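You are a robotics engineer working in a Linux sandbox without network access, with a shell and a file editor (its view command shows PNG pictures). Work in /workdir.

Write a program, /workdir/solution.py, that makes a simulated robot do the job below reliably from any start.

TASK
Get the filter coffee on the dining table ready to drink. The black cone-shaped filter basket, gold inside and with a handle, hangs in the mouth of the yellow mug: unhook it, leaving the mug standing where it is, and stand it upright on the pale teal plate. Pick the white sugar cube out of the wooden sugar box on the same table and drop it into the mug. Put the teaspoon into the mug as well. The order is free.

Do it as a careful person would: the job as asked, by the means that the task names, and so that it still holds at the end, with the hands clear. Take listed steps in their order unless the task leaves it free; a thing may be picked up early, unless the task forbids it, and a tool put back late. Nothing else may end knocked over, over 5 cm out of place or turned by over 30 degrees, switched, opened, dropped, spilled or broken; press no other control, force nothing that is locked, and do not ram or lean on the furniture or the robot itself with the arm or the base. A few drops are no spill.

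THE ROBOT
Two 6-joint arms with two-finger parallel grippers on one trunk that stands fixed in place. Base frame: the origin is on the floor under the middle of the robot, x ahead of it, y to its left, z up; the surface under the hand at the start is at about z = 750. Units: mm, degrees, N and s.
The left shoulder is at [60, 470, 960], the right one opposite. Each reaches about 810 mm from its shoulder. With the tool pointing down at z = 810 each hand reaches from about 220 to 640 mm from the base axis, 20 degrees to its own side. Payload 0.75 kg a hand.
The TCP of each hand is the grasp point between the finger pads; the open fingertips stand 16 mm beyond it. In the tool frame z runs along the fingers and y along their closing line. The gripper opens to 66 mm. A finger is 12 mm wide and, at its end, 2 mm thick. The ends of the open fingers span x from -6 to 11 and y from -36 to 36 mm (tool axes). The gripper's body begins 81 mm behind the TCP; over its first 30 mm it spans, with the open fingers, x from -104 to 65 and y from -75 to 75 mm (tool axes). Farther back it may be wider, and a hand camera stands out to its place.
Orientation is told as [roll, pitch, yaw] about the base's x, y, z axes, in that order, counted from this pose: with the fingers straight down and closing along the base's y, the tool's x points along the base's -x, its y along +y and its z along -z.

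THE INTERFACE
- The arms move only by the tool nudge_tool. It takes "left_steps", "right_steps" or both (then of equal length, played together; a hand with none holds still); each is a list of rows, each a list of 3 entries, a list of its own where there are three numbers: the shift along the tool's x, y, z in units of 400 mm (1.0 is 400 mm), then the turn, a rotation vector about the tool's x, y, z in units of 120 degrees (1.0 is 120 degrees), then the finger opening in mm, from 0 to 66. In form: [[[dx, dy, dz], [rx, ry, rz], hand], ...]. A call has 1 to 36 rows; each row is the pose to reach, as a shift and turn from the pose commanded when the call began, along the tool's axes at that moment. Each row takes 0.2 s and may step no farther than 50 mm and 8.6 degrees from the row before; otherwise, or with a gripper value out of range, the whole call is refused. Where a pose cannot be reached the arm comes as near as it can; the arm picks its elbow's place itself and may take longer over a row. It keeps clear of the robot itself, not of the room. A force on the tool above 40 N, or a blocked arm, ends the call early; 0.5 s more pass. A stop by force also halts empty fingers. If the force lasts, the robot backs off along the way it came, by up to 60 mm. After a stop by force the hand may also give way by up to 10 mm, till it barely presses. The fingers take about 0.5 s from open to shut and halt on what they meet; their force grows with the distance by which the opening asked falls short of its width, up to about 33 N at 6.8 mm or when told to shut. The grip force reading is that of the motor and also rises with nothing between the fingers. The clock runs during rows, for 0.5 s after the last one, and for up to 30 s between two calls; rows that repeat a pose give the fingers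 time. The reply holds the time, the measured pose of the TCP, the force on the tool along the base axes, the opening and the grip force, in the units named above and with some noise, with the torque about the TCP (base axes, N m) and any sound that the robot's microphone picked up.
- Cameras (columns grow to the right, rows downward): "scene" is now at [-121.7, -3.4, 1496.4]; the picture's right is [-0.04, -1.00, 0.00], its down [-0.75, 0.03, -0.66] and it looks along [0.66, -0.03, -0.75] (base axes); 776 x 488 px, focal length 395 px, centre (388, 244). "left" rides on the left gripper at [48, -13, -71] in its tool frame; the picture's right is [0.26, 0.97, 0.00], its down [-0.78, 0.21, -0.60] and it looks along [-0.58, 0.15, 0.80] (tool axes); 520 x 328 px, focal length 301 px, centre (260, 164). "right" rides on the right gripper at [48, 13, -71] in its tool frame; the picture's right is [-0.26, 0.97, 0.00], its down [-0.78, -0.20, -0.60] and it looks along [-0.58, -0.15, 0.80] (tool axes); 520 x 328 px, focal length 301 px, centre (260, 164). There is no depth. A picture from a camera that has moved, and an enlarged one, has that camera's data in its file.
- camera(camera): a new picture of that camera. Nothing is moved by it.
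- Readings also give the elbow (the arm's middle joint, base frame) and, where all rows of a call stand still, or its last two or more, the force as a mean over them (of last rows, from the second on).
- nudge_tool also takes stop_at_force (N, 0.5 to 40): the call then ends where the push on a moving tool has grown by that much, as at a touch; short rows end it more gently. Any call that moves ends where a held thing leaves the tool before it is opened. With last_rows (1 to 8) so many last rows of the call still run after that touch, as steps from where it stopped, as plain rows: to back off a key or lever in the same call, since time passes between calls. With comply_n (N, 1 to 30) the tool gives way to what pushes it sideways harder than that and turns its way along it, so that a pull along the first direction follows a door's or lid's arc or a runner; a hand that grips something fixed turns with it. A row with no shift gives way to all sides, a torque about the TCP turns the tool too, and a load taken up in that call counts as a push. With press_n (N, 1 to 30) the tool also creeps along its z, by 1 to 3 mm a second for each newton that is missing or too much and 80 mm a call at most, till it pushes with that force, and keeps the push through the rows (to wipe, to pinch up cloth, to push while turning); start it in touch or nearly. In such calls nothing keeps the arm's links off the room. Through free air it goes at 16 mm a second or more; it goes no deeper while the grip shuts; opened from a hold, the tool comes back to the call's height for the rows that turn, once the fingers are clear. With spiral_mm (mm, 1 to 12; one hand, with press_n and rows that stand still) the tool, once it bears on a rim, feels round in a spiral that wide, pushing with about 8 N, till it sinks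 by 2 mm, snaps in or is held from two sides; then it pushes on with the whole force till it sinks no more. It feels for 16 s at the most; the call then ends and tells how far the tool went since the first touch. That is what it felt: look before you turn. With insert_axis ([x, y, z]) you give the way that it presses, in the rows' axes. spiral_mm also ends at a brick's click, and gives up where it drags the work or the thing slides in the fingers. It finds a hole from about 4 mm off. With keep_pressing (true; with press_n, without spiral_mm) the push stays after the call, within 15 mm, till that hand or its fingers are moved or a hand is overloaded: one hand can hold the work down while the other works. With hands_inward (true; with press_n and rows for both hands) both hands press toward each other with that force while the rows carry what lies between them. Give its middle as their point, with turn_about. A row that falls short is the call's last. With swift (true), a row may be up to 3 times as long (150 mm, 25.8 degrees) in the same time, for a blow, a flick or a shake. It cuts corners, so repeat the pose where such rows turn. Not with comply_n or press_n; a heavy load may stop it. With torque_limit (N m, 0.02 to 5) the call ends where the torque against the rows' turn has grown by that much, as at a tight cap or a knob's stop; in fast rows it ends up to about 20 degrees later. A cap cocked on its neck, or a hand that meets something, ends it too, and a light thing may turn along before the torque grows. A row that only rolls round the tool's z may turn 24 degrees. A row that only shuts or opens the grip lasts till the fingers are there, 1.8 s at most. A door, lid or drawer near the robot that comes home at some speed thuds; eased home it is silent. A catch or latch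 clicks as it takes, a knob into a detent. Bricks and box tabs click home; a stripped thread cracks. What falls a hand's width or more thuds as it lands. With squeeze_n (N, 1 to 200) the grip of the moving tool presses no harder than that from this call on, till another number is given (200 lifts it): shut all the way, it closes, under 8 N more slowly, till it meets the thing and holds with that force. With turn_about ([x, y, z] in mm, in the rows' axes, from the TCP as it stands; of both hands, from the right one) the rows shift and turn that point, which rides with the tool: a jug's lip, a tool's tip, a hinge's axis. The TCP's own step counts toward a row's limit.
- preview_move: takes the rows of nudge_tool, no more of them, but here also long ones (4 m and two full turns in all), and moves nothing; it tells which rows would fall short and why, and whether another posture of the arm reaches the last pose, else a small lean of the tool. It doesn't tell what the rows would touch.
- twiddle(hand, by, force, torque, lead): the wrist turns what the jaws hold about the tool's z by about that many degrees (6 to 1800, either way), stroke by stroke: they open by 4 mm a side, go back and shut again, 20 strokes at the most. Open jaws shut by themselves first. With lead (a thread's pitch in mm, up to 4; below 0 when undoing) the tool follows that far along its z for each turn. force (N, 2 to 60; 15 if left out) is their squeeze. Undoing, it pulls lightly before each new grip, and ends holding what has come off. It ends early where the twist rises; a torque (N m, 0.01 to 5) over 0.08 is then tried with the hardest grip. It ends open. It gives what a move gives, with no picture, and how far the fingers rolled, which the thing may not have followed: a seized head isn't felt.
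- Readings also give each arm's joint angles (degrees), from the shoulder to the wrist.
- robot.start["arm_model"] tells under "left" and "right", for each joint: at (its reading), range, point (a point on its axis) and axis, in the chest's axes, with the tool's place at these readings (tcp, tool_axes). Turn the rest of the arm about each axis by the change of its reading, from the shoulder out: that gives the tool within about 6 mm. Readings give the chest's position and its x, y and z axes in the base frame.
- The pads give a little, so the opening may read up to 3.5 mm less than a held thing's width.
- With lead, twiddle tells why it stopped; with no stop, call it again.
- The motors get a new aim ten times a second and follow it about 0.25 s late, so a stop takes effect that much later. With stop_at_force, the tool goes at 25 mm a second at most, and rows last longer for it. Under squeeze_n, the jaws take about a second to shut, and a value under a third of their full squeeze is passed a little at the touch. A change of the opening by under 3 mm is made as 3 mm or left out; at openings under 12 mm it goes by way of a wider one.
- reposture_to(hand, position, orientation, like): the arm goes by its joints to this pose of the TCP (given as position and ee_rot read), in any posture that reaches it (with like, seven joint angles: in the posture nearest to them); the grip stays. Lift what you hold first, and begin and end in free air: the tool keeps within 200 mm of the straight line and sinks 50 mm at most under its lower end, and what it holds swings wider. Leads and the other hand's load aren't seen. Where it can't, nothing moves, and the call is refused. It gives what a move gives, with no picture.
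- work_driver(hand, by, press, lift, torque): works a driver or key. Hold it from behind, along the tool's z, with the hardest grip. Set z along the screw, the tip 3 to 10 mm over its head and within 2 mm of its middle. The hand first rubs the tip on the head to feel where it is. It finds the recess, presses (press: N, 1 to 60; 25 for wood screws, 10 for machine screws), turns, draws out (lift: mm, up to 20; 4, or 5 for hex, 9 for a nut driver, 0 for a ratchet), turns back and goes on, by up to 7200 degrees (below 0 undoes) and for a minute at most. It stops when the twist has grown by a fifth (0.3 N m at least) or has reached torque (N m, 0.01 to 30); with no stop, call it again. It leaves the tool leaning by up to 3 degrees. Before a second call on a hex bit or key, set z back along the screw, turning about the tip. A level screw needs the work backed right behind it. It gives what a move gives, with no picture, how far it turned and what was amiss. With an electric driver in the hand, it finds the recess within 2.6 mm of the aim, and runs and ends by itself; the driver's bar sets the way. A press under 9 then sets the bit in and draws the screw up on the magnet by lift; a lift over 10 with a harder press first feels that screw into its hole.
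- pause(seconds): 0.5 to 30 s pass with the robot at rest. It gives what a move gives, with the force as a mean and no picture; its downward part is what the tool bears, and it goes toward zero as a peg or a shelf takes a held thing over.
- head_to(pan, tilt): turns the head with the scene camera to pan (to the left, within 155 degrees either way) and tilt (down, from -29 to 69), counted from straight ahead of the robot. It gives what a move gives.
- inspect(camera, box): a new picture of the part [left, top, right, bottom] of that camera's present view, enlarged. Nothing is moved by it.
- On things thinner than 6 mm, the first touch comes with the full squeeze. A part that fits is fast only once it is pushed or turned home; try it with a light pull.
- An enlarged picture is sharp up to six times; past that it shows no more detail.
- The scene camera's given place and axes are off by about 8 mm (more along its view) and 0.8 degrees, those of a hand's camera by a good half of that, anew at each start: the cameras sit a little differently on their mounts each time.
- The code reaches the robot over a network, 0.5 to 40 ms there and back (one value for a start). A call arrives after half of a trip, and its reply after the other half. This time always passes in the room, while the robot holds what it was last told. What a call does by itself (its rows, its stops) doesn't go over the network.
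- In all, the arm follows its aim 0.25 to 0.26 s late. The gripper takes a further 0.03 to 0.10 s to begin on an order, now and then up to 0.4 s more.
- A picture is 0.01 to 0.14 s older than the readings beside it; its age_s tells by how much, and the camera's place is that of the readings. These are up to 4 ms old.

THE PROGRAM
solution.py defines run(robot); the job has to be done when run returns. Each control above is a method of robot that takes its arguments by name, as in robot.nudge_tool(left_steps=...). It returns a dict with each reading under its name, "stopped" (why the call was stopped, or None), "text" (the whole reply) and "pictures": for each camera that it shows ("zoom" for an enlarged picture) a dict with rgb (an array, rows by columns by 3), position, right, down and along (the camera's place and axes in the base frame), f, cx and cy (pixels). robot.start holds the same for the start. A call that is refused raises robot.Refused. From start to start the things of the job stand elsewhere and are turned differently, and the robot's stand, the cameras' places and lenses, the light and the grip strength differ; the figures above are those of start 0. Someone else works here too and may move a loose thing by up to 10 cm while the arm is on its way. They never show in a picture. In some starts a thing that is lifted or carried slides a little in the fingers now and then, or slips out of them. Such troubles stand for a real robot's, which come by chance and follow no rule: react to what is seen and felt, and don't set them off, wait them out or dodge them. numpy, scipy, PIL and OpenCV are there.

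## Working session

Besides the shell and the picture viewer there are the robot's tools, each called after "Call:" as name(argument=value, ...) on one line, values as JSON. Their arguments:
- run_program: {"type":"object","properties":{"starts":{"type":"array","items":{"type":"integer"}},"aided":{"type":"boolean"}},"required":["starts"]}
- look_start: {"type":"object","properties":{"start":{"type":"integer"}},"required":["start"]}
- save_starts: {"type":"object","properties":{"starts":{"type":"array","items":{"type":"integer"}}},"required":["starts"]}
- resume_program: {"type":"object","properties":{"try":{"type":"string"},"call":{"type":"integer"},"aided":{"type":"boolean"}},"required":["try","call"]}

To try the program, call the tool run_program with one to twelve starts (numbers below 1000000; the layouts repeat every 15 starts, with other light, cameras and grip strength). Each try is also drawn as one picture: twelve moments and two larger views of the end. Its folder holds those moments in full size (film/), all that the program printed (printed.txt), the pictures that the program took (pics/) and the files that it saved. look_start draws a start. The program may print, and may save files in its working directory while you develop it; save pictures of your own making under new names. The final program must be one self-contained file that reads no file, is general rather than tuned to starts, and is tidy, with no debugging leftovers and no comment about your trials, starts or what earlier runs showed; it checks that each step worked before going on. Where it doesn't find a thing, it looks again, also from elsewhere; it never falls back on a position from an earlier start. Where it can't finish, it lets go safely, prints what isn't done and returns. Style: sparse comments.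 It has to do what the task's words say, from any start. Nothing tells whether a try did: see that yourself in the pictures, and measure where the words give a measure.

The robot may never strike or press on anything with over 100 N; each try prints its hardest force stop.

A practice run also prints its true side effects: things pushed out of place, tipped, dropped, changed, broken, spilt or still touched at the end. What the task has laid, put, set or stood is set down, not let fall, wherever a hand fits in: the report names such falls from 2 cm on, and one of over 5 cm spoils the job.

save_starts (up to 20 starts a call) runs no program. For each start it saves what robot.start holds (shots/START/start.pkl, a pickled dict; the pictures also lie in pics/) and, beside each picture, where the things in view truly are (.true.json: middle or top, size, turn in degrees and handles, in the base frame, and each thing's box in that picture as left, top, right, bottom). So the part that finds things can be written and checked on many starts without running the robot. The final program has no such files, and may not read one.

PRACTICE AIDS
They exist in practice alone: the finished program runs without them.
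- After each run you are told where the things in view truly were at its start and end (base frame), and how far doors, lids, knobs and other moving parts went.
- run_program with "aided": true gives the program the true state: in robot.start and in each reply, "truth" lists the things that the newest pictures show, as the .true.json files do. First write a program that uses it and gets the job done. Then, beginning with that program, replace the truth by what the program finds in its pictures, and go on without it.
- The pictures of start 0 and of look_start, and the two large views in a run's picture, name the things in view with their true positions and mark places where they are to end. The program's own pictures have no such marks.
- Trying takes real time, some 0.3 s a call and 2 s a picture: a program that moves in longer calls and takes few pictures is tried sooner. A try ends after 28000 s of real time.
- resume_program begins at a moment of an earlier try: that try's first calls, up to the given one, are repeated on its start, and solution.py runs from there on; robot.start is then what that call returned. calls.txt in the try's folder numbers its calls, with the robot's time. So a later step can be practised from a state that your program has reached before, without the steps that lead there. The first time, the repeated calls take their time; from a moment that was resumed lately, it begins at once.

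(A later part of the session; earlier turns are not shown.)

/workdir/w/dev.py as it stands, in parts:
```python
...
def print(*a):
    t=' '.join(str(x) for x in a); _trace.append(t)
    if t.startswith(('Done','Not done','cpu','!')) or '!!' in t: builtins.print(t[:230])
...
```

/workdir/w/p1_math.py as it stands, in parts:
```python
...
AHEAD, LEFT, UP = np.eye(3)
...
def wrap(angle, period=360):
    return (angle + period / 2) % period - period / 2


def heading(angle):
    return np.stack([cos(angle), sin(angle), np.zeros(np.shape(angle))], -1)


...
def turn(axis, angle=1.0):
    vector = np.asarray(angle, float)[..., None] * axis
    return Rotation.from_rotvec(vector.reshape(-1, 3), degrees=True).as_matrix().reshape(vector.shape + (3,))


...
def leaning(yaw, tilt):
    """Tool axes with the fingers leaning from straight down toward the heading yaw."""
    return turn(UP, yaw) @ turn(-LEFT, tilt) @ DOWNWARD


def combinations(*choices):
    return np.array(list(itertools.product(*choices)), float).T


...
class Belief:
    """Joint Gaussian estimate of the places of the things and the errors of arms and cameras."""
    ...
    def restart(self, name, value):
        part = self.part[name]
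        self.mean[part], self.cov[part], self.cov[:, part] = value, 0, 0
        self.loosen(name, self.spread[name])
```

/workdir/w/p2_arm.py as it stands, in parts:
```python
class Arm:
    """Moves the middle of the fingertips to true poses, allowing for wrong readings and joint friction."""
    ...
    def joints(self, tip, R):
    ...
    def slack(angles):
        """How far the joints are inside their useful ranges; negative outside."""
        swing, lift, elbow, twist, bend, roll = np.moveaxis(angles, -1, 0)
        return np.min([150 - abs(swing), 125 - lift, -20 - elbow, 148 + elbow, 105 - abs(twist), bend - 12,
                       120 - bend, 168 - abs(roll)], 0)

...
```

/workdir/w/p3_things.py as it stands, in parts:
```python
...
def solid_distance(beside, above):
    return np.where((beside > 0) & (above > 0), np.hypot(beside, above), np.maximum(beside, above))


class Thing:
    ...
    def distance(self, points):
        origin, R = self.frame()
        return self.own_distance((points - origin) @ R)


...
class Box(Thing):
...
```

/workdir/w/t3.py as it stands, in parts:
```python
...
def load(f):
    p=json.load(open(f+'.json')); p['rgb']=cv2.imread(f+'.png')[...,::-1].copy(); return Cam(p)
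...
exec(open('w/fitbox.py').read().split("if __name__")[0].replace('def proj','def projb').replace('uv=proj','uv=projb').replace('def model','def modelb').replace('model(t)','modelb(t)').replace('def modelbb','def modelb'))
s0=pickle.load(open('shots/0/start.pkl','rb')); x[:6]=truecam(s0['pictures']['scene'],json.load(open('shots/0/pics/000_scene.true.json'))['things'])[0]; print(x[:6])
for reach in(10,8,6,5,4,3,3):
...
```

View /workdir/w/a.png

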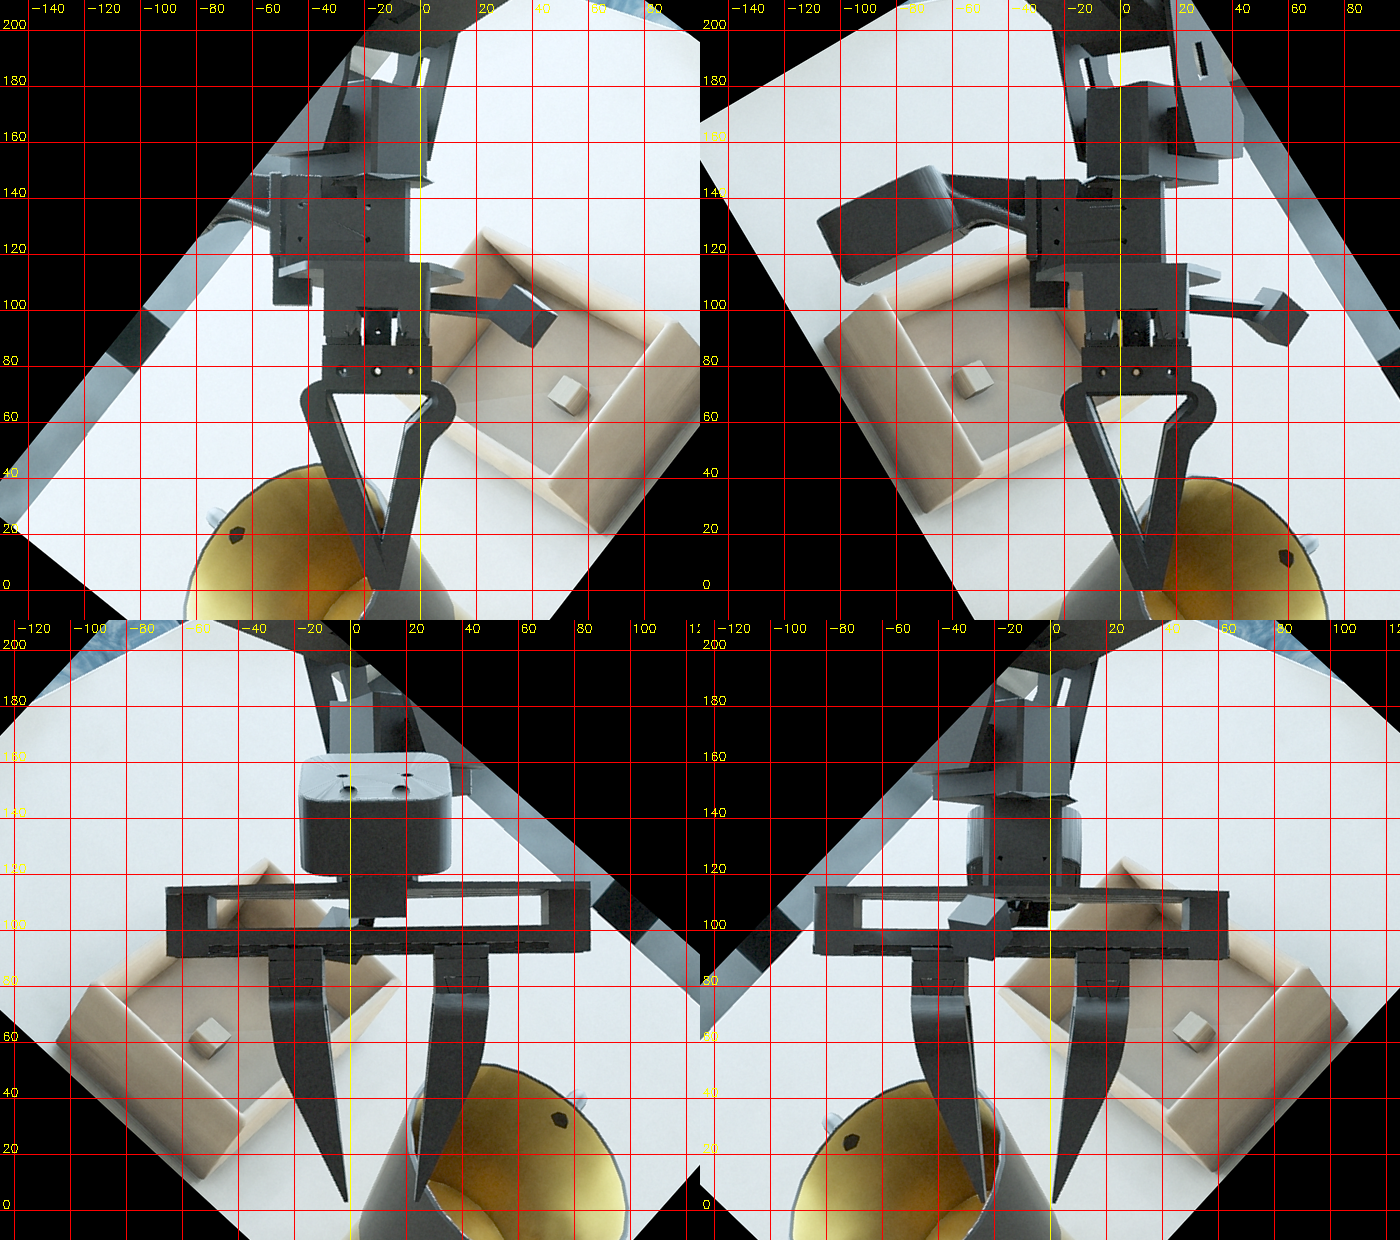

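```bash
cd /workdir; cat > w/cover.py <<'E'
import pickle,sys,time
for f in('p1_math','p2_arm','p3_things'): exec(open(f'w/{f}.py').read())
np.set_printoptions(precision=1,suppress=True,linewidth=200)
class Rb: start=pickle.load(open('shots/0/start.pkl','rb'))
b=Belief(); arm=Arm(Rb,'left',b); box=Box('box',b)
def hand_shape(gap):
    depth=np.array([0,6,13,20,27,34,41,48,55,62,69,78,88.])
    near=np.interp(depth,(0,52,60,70,77),(5,16,24,24,16)); far=np.interp(depth,(0,66,77),(-4.5,-30,-24))
    ridge=np.r_[np.c_[near,np.minimum(2.3+.42*depth,27),-depth],np.c_[far,np.minimum(2.3+.42*depth,27),-depth]]
    x,d=combinations((-4.5,0,5),(0,6,12)); pad=np.c_[x*(1+d/16),.1*d,-d]
    finger=np.r_[pad,ridge]
    rail=combinations((-24,16),np.arange(-75,76,12.5),(-90,)).T
    cam=[48,-13,-98]+12*np.r_[np.eye(3),-np.eye(3),[[.7,0,.7]]]
    housing=combinations((-115,),(-25,25),(-110,-135)).T
    pts=np.r_[finger,finger*[1,-1,1],rail,cam,housing]; side=np.r_[np.ones(len(finger)),-np.ones(len(finger)),np.zeros(len(pts)-2*len(finger))]
    return pts+np.asarray(gap)[...,None,None]/2*side[:,None]*LEFT
def best_of(cost,low,high):
    rng=np.random.default_rng(0); low,high=np.array(low,float),np.array(high,float); t=rng.uniform(low,high,(2500,len(low)))
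    for spread in(.12,.08,.04,.02,.01):
        e=t[np.argsort(cost(t)[0])[:25]]; t=np.r_[e,np.clip(e.repeat(20,0)+rng.normal(0,spread,(500,len(low)))*(high-low),low,high)]
    c=cost(t); i=c[0].argmin(); return t[i],[x[i] for x in c]
def plan(c,drag=False):
    def cost(t):
        yaw,tilt,lean,gap,dx,dy,h=t.T; R=turn(heading(yaw),lean)@leaning(yaw,tilt)
        tips=c+heading(yaw)*dx[:,None]+heading(yaw+90)*dy[:,None]+UP*h[:,None]
        P=tips[:,None]+hand_shape(gap)@R.swapaxes(1,2)
        room=box.distance(P).min(1)
        if not drag: room=np.minimum(room,solid_distance((abs(P-c)[...,:2]-8).max(-1),P[...,2]-c[2]-12).min(1))
        room=np.minimum(room,(P[...,2]-c[2]).min(1)+4)
        sl=arm.slack(arm.joints(tips,R))
        pen=0 if drag else (wrap(yaw,90)/45)**2+(lean/40)**2+(dx/10)**2+((h-5)/10)**2+(dy/20)**2
        return np.exp(-room/3)+np.exp(-sl/5)+pen+((tilt-15)/120)**2,room,sl
    if drag: return best_of(cost,(-180,-30,-30,0,-5,-5,14),(180,55,30,0.1,5,5,14.1))
    return best_of(cost,(-180,-30,-25,20,-4,-5,3),(180,55,25,36,4,5,8))
for bx,by in[(655,140),(655,190),(605,140),(555,90)]:
    b.restart('box',[bx,by,0]); print('box',bx,by)
    for dx in(-63,-45,-15,40,63):
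        for dy in(-35,-15,15,35):
            c=np.array([bx+dx,by+dy,756.]); t,(k,room,sl)=plan(c); s=''
            if room<2 or sl<3: t2,(k2,r2,s2)=plan(c,True); s='DRAG room %.1f slack %.1f %s'%(r2,s2,t2[:3])
            if k>.55: print('  ',dx,dy,'cost %.2f room %.1f slack %.1f'%(k,room,sl),t,s)
E
time python w/cover.py
```

```text
box 655 140
   -63 -35 cost 0.93 room 0.6 slack 29.5 [ 5.7 42.8 -0.6 34.8  0.2 -3.3  5. ] DRAG room 3.7 slack 9.3 [ -7.7  10.4 -21.7]
   -63 -15 cost 1.05 room 0.4 slack 29.2 [-180.   -30.     0.2   24.     1.8    1.2    4.6] DRAG room 4.7 slack 13.9 [-12.4  10.  -26.5]
   -63 15 cost 1.05 room 0.4 slack 26.2 [-180.   -29.9   -0.9   24.6    1.8    0.2    5.4] DRAG room 4.6 slack 14.9 [ -4.1   8.2 -14.1]
   -63 35 cost 0.59 room 2.8 slack 16.5 [ 4.8  5.4 -9.  36.   1.2  5.   3.7] 
   -45 -35 cost 0.91 room 0.8 slack 16.7 [-2.1 29.7 -2.  31.8  1.4 -4.8  3.7] DRAG room 11.9 slack 19.4 [-20.6  23.3 -21.8]
   -45 15 cost 0.56 room 2.7 slack 11.6 [ 5.7 20.4  1.5 26.2  2.  -0.6  5.1] 
   -15 -35 cost 0.60 room 4.9 slack 12.1 [-81.4  29.2  14.9  27.8  -2.6   0.    7.4] 
   40 -35 cost 1.17 room 0.7 slack 10.1 [-3.9 55.  -3.6 32.2  2.1 -4.1  3.3] DRAG room 14.0 slack 13.2 [-37.8  46.9  -2.8]
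   40 15 cost 0.80 room 2.7 slack 9.1 [ 5.9 50.5  1.7 25.1  3.4 -1.7  4.8] 
   63 -35 cost 1.55 room 0.5 slack 6.4 [-19.2  51.  -13.1  24.3   2.    1.5   5.5] DRAG room 9.6 slack 9.7 [-45.5  52.    6. ]
   63 -15 cost 0.77 room 2.2 slack 11.0 [-5.1 55.  -7.3 23.6 -0.8 -0.8  6. ] 
   63 15 cost 1.67 room -0.8 slack 11.2 [-13.5  48.    0.4  25.7  -1.9   2.    6.9] DRAG room 7.8 slack 11.9 [ 0.8 51.5 -1.8]
   63 35 cost 0.57 room 3.2 slack 15.2 [-0.8 50.1  0.4 35.7  1.4  5.   6.2] 
box 655 190
   -63 -35 cost 0.88 room 1.0 slack 26.4 [-90.4  43.3  -0.1  35.9   1.7  -5.    5.2] DRAG room 6.9 slack 14.8 [ -7.   6. -21.]
   -63 -15 cost 0.73 room 3.0 slack 9.2 [-3.3  3.8 -9.7 32.3  1.9  1.3  8. ] 
   -63 15 cost 0.80 room 3.3 slack 6.6 [ 0.1  5.3  2.6 25.5  3.7 -1.1  7.2] 
   -45 -35 cost 0.60 room 2.5 slack 17.6 [-2.5 16.4 -7.8 36.   0.6 -4.7  6.8] 
   40 -35 cost 1.07 room 1.6 slack 14.9 [-13.1  35.9 -19.6  22.3   0.8   0.8   7.7] DRAG room 14.5 slack 18.2 [-15.6  37.  -12.8]
   63 -35 cost 1.37 room 1.3 slack 12.9 [-29.9  46.8  -9.3  28.3  -1.9   2.2   6.5] DRAG room 12.7 slack 13.5 [-21.4  44.   -7.6]
   63 15 cost 0.60 room 3.0 slack 12.9 [ 7.5 48.5 -0.4 26.7  2.1 -1.8  5.2] 
box 605 140
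   -63 -35 cost 0.73 room 2.0 slack 15.3 [-9.2  9.8 -1.8 35.3  2.  -4.7  3.2] 
   40 -35 cost 0.58 room 4.0 slack 14.5 [-82.2  47.1  11.   25.5  -2.3   0.5   6.8] 
   63 -35 cost 1.04 room 2.9 slack 10.3 [103.5 -30.  -20.2  29.4  -0.    2.4   6.9] 
box 555 90
   -63 -35 cost 0.62 room 2.8 slack 12.7 [-7.2  6.4 -3.  36.   1.8 -4.9  3.8] 
   63 -35 cost 0.83 room 2.1 slack 10.1 [-1.1 36.7 -7.3 35.  -2.4 -5.   6.1] 
real	0m10.497s
user	0m10.213s
sys	0m0.446s
```

```bash
cd /workdir; ls -la w runs; wc -l w/*.py; cat w/p1_math.py w/p2_arm.py
```

```text
runs:
total 104
drwxr-xr-x 26 agent agent 4096 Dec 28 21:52 .
drwxr-xr-x  7 agent agent 4096 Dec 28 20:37 ..
drwxr-xr-x  4 agent agent 4096 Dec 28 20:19 002_start0
drwxr-xr-x  4 agent agent 4096 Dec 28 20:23 003_start0
drwxr-xr-x  4 agent agent 4096 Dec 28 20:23 003_start1
drwxr-xr-x  4 agent agent 4096 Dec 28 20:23 003_start6
drwxr-xr-x  4 agent agent 4096 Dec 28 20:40 004_start0
drwxr-xr-x  4 agent agent 4096 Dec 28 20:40 004_start1
drwxr-xr-x  4 agent agent 4096 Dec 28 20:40 004_start6
drwxr-xr-x  4 agent agent 4096 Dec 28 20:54 005_start1
drwxr-xr-x  4 agent agent 4096 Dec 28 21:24 006_start0
drwxr-xr-x  4 agent agent 4096 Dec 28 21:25 006_start10
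drwxr-xr-x  4 agent agent 4096 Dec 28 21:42 007_start11
drwxr-xr-x  4 agent agent 4096 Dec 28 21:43 007_start12
drwxr-xr-x  4 agent agent 4096 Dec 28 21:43 007_start13
drwxr-xr-x  4 agent agent 4096 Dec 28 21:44 007_start14
drwxr-xr-x  4 agent agent 4096 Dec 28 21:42 007_start2
drwxr-xr-x  4 agent agent 4096 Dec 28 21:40 007_start25
drwxr-xr-x  4 agent agent 4096 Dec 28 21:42 007_start3
drwxr-xr-x  4 agent agent 4096 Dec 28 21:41 007_start4
drwxr-xr-x  4 agent agent 4096 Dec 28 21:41 007_start5
drwxr-xr-x  4 agent agent 4096 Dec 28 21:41 007_start7
drwxr-xr-x  4 agent agent 4096 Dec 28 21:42 007_start8
drwxr-xr-x  4 agent agent 4096 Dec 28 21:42 007_start9
drwxr-xr-x  4 agent agent 4096 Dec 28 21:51 008_start1
drwxr-xr-x  4 agent agent 4096 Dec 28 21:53 009_start1

w:
total 13860
drwxr-xr-x 3 agent agent    4096 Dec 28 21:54 .
drwxr-xr-x 7 agent agent    4096 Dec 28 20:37 ..
-rw-r--r-- 1 agent agent 1980910 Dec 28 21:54 a.png
-rw-r--r-- 1 agent agent 1186209 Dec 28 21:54 b.png
-rw-r--r-- 1 agent agent    2059 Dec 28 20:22 base.py
-rw-r--r-- 1 agent agent    2723 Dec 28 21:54 cover.py
-rw-r--r-- 1 agent agent    2663 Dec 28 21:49 dev.py
-rw-r--r-- 1 agent agent    4151 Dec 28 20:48 e1.py
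-rw-r--r-- 1 agent agent     667 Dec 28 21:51 e2.py
-rw-r--r-- 1 agent agent  221386 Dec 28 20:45 errs.pkl
-rw-r--r-- 1 agent agent    2189 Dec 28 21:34 fake.py
-rw-r--r-- 1 agent agent     973 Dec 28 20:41 fing.py
-rw-r--r-- 1 agent agent    1344 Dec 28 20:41 fing2.py
-rw-r--r-- 1 agent agent    1495 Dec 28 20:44 fing3.py
-rw-r--r-- 1 agent agent    2231 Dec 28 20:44 fitbox.py
-rw-r--r-- 1 agent agent    1069 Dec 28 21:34 lag.py
-rw-r--r-- 1 agent agent 2957904 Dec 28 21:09 m0.png
-rw-r--r-- 1 agent agent 2815485 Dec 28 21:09 m1.png
-rw-r--r-- 1 agent agent 2575600 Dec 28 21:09 m2.png
-rw-r--r-- 1 agent agent 2294932 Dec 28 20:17 m3.png
-rw-r--r-- 1 agent agent     588 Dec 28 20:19 mont.py
drwxr-xr-x 2 agent agent    4096 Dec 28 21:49 old
-rw-r--r-- 1 agent agent    2842 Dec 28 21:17 p1_math.py
-rw-r--r-- 1 agent agent    6578 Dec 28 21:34 p2_arm.py
-rw-r--r-- 1 agent agent    1798 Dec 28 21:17 p3_things.py
-rw-r--r-- 1 agent agent    2256 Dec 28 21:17 p4_stub.py
-rw-r--r-- 1 agent agent   14853 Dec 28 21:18 p5_job.py
-rw-r--r-- 1 agent agent    1434 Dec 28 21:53 shape.py
-rw-r--r-- 1 agent agent     367 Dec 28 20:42 t1.py
-rw-r--r-- 1 agent agent     312 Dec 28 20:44 t1b.py
-rw-r--r-- 1 agent agent    1199 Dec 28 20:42 t2.py
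-rw-r--r-- 1 agent agent    2755 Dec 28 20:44 t3.py
-rw-r--r-- 1 agent agent    1720 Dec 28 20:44 t4.py
-rw-r--r-- 1 agent agent    3953 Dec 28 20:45 t5.py
-rw-r--r-- 1 agent agent    1492 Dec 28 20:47 t6.py
-rw-r--r-- 1 agent agent    7699 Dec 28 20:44 vis.py
   37 w/base.py
   41 w/cover.py
   48 w/dev.py
   65 w/e1.py
   11 w/e2.py
   35 w/fake.py
   21 w/fing.py
   19 w/fing2.py
   28 w/fing3.py
   43 w/fitbox.py
   18 w/lag.py
   12 w/mont.py
  103 w/p1_math.py
  129 w/p2_arm.py
   67 w/p3_things.py
   38 w/p4_stub.py
  297 w/p5_job.py
   23 w/shape.py
    8 w/t1.py
    8 w/t1b.py
   23 w/t2.py
   37 w/t3.py
   26 w/t4.py
   64 w/t5.py
   20 w/t6.py
  133 w/vis.py
 1354 total
"""Lifts the filter basket off the mug onto the plate, then puts sugar cube and teaspoon into the mug.

Lengths are in mm, angles in degrees, places in the base frame.
"""
import itertools

import cv2
import numpy as np
from scipy.spatial.transform import Rotation

AHEAD, LEFT, UP = np.eye(3)
TABLE = 750.0
DOWNWARD = np.diag([-1.0, 1.0, -1.0])
TIP = np.array([5.0, 0.0, 16.0])  # middle of the fingertips, from the TCP


def norm(v):
    return np.linalg.norm(v, axis=-1)


def unit(v):
    return v / np.maximum(norm(v), 1e-9)[..., None]


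def sin(angle):
    return np.sin(np.radians(angle))


def cos(angle):
    return np.cos(np.radians(angle))


def atan(y, x):
    return np.degrees(np.arctan2(y, x))


def acos(value):
    return np.degrees(np.arccos(np.clip(value, -1, 1)))


def wrap(angle, period=360):
    return (angle + period / 2) % period - period / 2


def heading(angle):
    return np.stack([cos(angle), sin(angle), np.zeros(np.shape(angle))], -1)


def bearing(v):
    return atan(v[..., 1], v[..., 0])


def turn(axis, angle=1.0):
    vector = np.asarray(angle, float)[..., None] * axis
    return Rotation.from_rotvec(vector.reshape(-1, 3), degrees=True).as_matrix().reshape(vector.shape + (3,))


def turn_vector(R):
    return Rotation.from_matrix(R).as_rotvec(degrees=True)


def leaning(yaw, tilt):
    """Tool axes with the fingers leaning from straight down toward the heading yaw."""
    return turn(UP, yaw) @ turn(-LEFT, tilt) @ DOWNWARD


def combinations(*choices):
    return np.array(list(itertools.product(*choices)), float).T


def line(start, end, step, swing=7.0):
    """Places and axes along the straight way from one pose to another, without the first."""
    (p0, R0), (p1, R1) = start, end
    whole = turn_vector(R1 @ R0.T)
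    count = int(max(1, np.ceil(norm(p1 - p0) / step), np.ceil(norm(whole) / swing)))
    share = np.arange(1, count + 1) / count
    return p0 + share[:, None] * (p1 - p0), turn(whole, share) @ R0


class Belief:
    """Joint Gaussian estimate of the places of the things and the errors of arms and cameras."""

    def __init__(self):
        self.mean, self.cov = np.zeros(0), np.zeros((0, 0))
        self.part, self.spread = {}, {}

    def __getitem__(self, name):
        return self.mean[self.part[name]]

    def add(self, name, spread):
        self.part[name], self.spread[name] = len(self.mean) + np.arange(len(spread)), spread
        self.mean, self.cov = np.pad(self.mean, (0, len(spread))), np.pad(self.cov, (0, len(spread)))
        self.loosen(name, spread)

    def loosen(self, name, spread):
        self.cov[self.part[name], self.part[name]] += np.square(spread)

    def restart(self, name, value):
        part = self.part[name]
        self.mean[part], self.cov[part], self.cov[:, part] = value, 0, 0
        self.loosen(name, self.spread[name])


class Arm:
    """Moves the middle of the fingertips to true poses, allowing for wrong readings and joint friction."""

    UPPER, FORE = 305.9, 300.0
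    FROM_WRIST = TIP + [0, 0, 200]
    PLAY = np.array([0.14, 0, 0.4, 0.1, 0.15, 0.1])
    FLANGE = np.array([[0.0, 0, 1], [0, 1, 0], [-1, 0, 0]])

    def __init__(self, robot, side, belief):
        self.robot, self.side, self.belief = robot, side, belief
        self.sign = 1 if side == "left" else -1
        self.shoulder = np.array([60.0, 470.0 * self.sign, 960.0])
        belief.add(side, [4, 4, 4, 3.5, 3.5, 3.5])  # shift of the tips, offsets of the wrist's joints
        self.note(robot.start)
        self.aim, self.opening, self.sense = self.read, min(66.0, self.gap), np.zeros(6)

    def note(self, reply):
        R = Rotation.from_euler("xyz", reply[self.side + "_ee_rot"], degrees=True).as_matrix() @ DOWNWARD
        self.read = reply[self.side + "_position"] + R @ TIP, R
        self.angles = self.joints(*self.read)
        self.gap = reply[self.side + "_finger_gap"]

    def joints(self, tip, R):
        wrist = tip - R @ self.FROM_WRIST - self.shoulder
        stretch, swing = norm(wrist), bearing(wrist)
        lift = 90 - acos(wrist[..., 2] / stretch)
        lift += acos((self.UPPER**2 + stretch**2 - self.FORE**2) / (2 * self.UPPER * stretch))
        elbow = -acos((stretch**2 - self.UPPER**2 - self.FORE**2) / (2 * self.UPPER * self.FORE))
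        hand = turn(LEFT, lift + elbow) @ turn(UP, -swing) @ R @ self.FLANGE.T
        return np.stack([swing, lift, elbow, atan(hand[..., 1, 0], -hand[..., 2, 0]), acos(hand[..., 0, 0]),
                         atan(hand[..., 0, 1], hand[..., 0, 2])], -1)

    def forward(self, angles):
        swing, lift, elbow, twist, bend, roll = np.moveaxis(angles, -1, 0)
        upper = turn(UP, swing) @ turn(-LEFT, lift)
        fore = upper @ turn(-LEFT, elbow)
        R = fore @ turn(AHEAD, twist) @ turn(LEFT, bend) @ turn(AHEAD, roll) @ self.FLANGE
        return self.shoulder + self.UPPER * upper[..., 0] + self.FORE * fore[..., 0] + R @ self.FROM_WRIST, R

    def pose(self, angles=None, error=None):
        """True place of the fingertips and true tool axes at these readings of the joints."""
        angles = self.angles if angles is None else angles
        error = self.belief[self.side] if error is None else error
        return self.forward(angles)[0] + error[:3], self.forward(angles + np.r_[0, 0, 0, error[3:]])[1]

    def solve(self, tip, R):
        """Readings of the joints at a true pose."""
        read = R
        for _ in range(3):
            angles = self.joints(tip - self.belief[self.side][:3], read)
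            read = R @ self.pose(angles)[1].swapaxes(-1, -2) @ read
        return self.joints(tip - self.belief[self.side][:3], read)

    @staticmethod
    def slack(angles):
        """How far the joints are inside their useful ranges; negative outside."""
        swing, lift, elbow, twist, bend, roll = np.moveaxis(angles, -1, 0)
        return np.min([150 - abs(swing), 125 - lift, -20 - elbow, 148 + elbow, 105 - abs(twist), bend - 12,
                       120 - bend, 168 - abs(roll)], 0)

    def command(self, poses, **options):
        """Runs through poses as they are given; tells whether the arm ran to the end."""
        stations = [self.aim] + list(poses)
        fine = [pose for a, b in zip(stations, stations[1:]) for pose in zip(*line(a, b, 44, 8))]
        for first in range(0, len(fine), 36):
            part, (tip0, R0) = fine[first:first + 36], self.aim
            rows = [[((R0.T @ (tip - R @ TIP - tip0) + TIP) / 400).tolist(), (turn_vector(R0.T @ R) / 120).tolist(),
                     self.opening] for tip, R in part]
            reply = self.robot.nudge_tool(**{self.side + "_steps": rows}, **options)
            before, self.aim = self.read[0], part[-1]
            self.note(reply)
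            self.belief.loosen(self.side, np.sqrt(norm(self.read[0] - before) / 100) * np.repeat([0.8, 0.15], 3))
            if reply["stopped"] or "out of reach" in reply["text"]:
                self.aim, self.sense = self.read, np.zeros(6)
                return False
        return True

    def follow(self, path):
        """Runs through rows of joint angles, leading each joint by the play that its friction leaves."""
        lead, rows = self.joints(*self.aim) - self.angles, []
        for before, angles in zip([self.angles, *path], path):
            sense = np.where(abs(angles - before) > 0.07, np.sign(angles - before), self.sense)
            lead = lead + self.PLAY * (sense - self.sense) / 2
            lever = (self.UPPER * cos(angles[1]) + self.FORE * cos(angles[1] + angles[2])) / 560
            lifting = 0.3 + 1.6 * lever**2
            if norm(angles - self.angles) > 30:
                lead = np.r_[0, lifting if sense[1] > 0 else -0.1, np.zeros(4)] + self.PLAY * sense / 2
            elif sense[1] != self.sense[1]:
                lead[1] = lifting if sense[1] > 0 else -0.1
            self.sense = sense
            rows.append(angles + lead)
        return self.command(zip(*self.forward(np.array(rows + rows[-1:]))))

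    def glide(self, *stations, step=20):
        """Goes through true poses in straight lines."""
        stations = (self.pose(),) + stations
        return self.follow(np.concatenate([self.solve(*line(a, b, step)) for a, b in zip(stations, stations[1:])]))

    def shift(self, by, step=12):
        tip, R = self.pose()
        return self.glide((tip + by, R), step=step)

    def steer(self, tip, R, within=1.5, step=15):
        """Goes to a pose in a straight line and corrects what is missing; fails if the way is blocked."""
        for _ in range(4):
            miss = norm(tip - self.pose()[0])
            if miss < within:
                break
            if not self.glide((tip, R), step=step):
                return False
            if norm(tip - self.pose()[0]) > max(7, 0.7 * miss):
                return False
        return True

    def touch_down(self, tip, R, depth, step=2.5):
        """Sinks toward a place in short steps, to that depth beyond it, until something holds the hand up."""
        stalls = 0
        while stalls < 2 and (height := self.pose()[0][2]) > tip[2] - depth:
            if not self.glide((np.r_[tip[:2], height - step], R)):
                break
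            stalls = stalls + 1 if height - self.pose()[0][2] < 0.35 * step else 0
        return stalls == 2

    def grip(self, opening):
        self.opening = float(opening)
        self.command([self.aim] * 2)
        return self.gap
```

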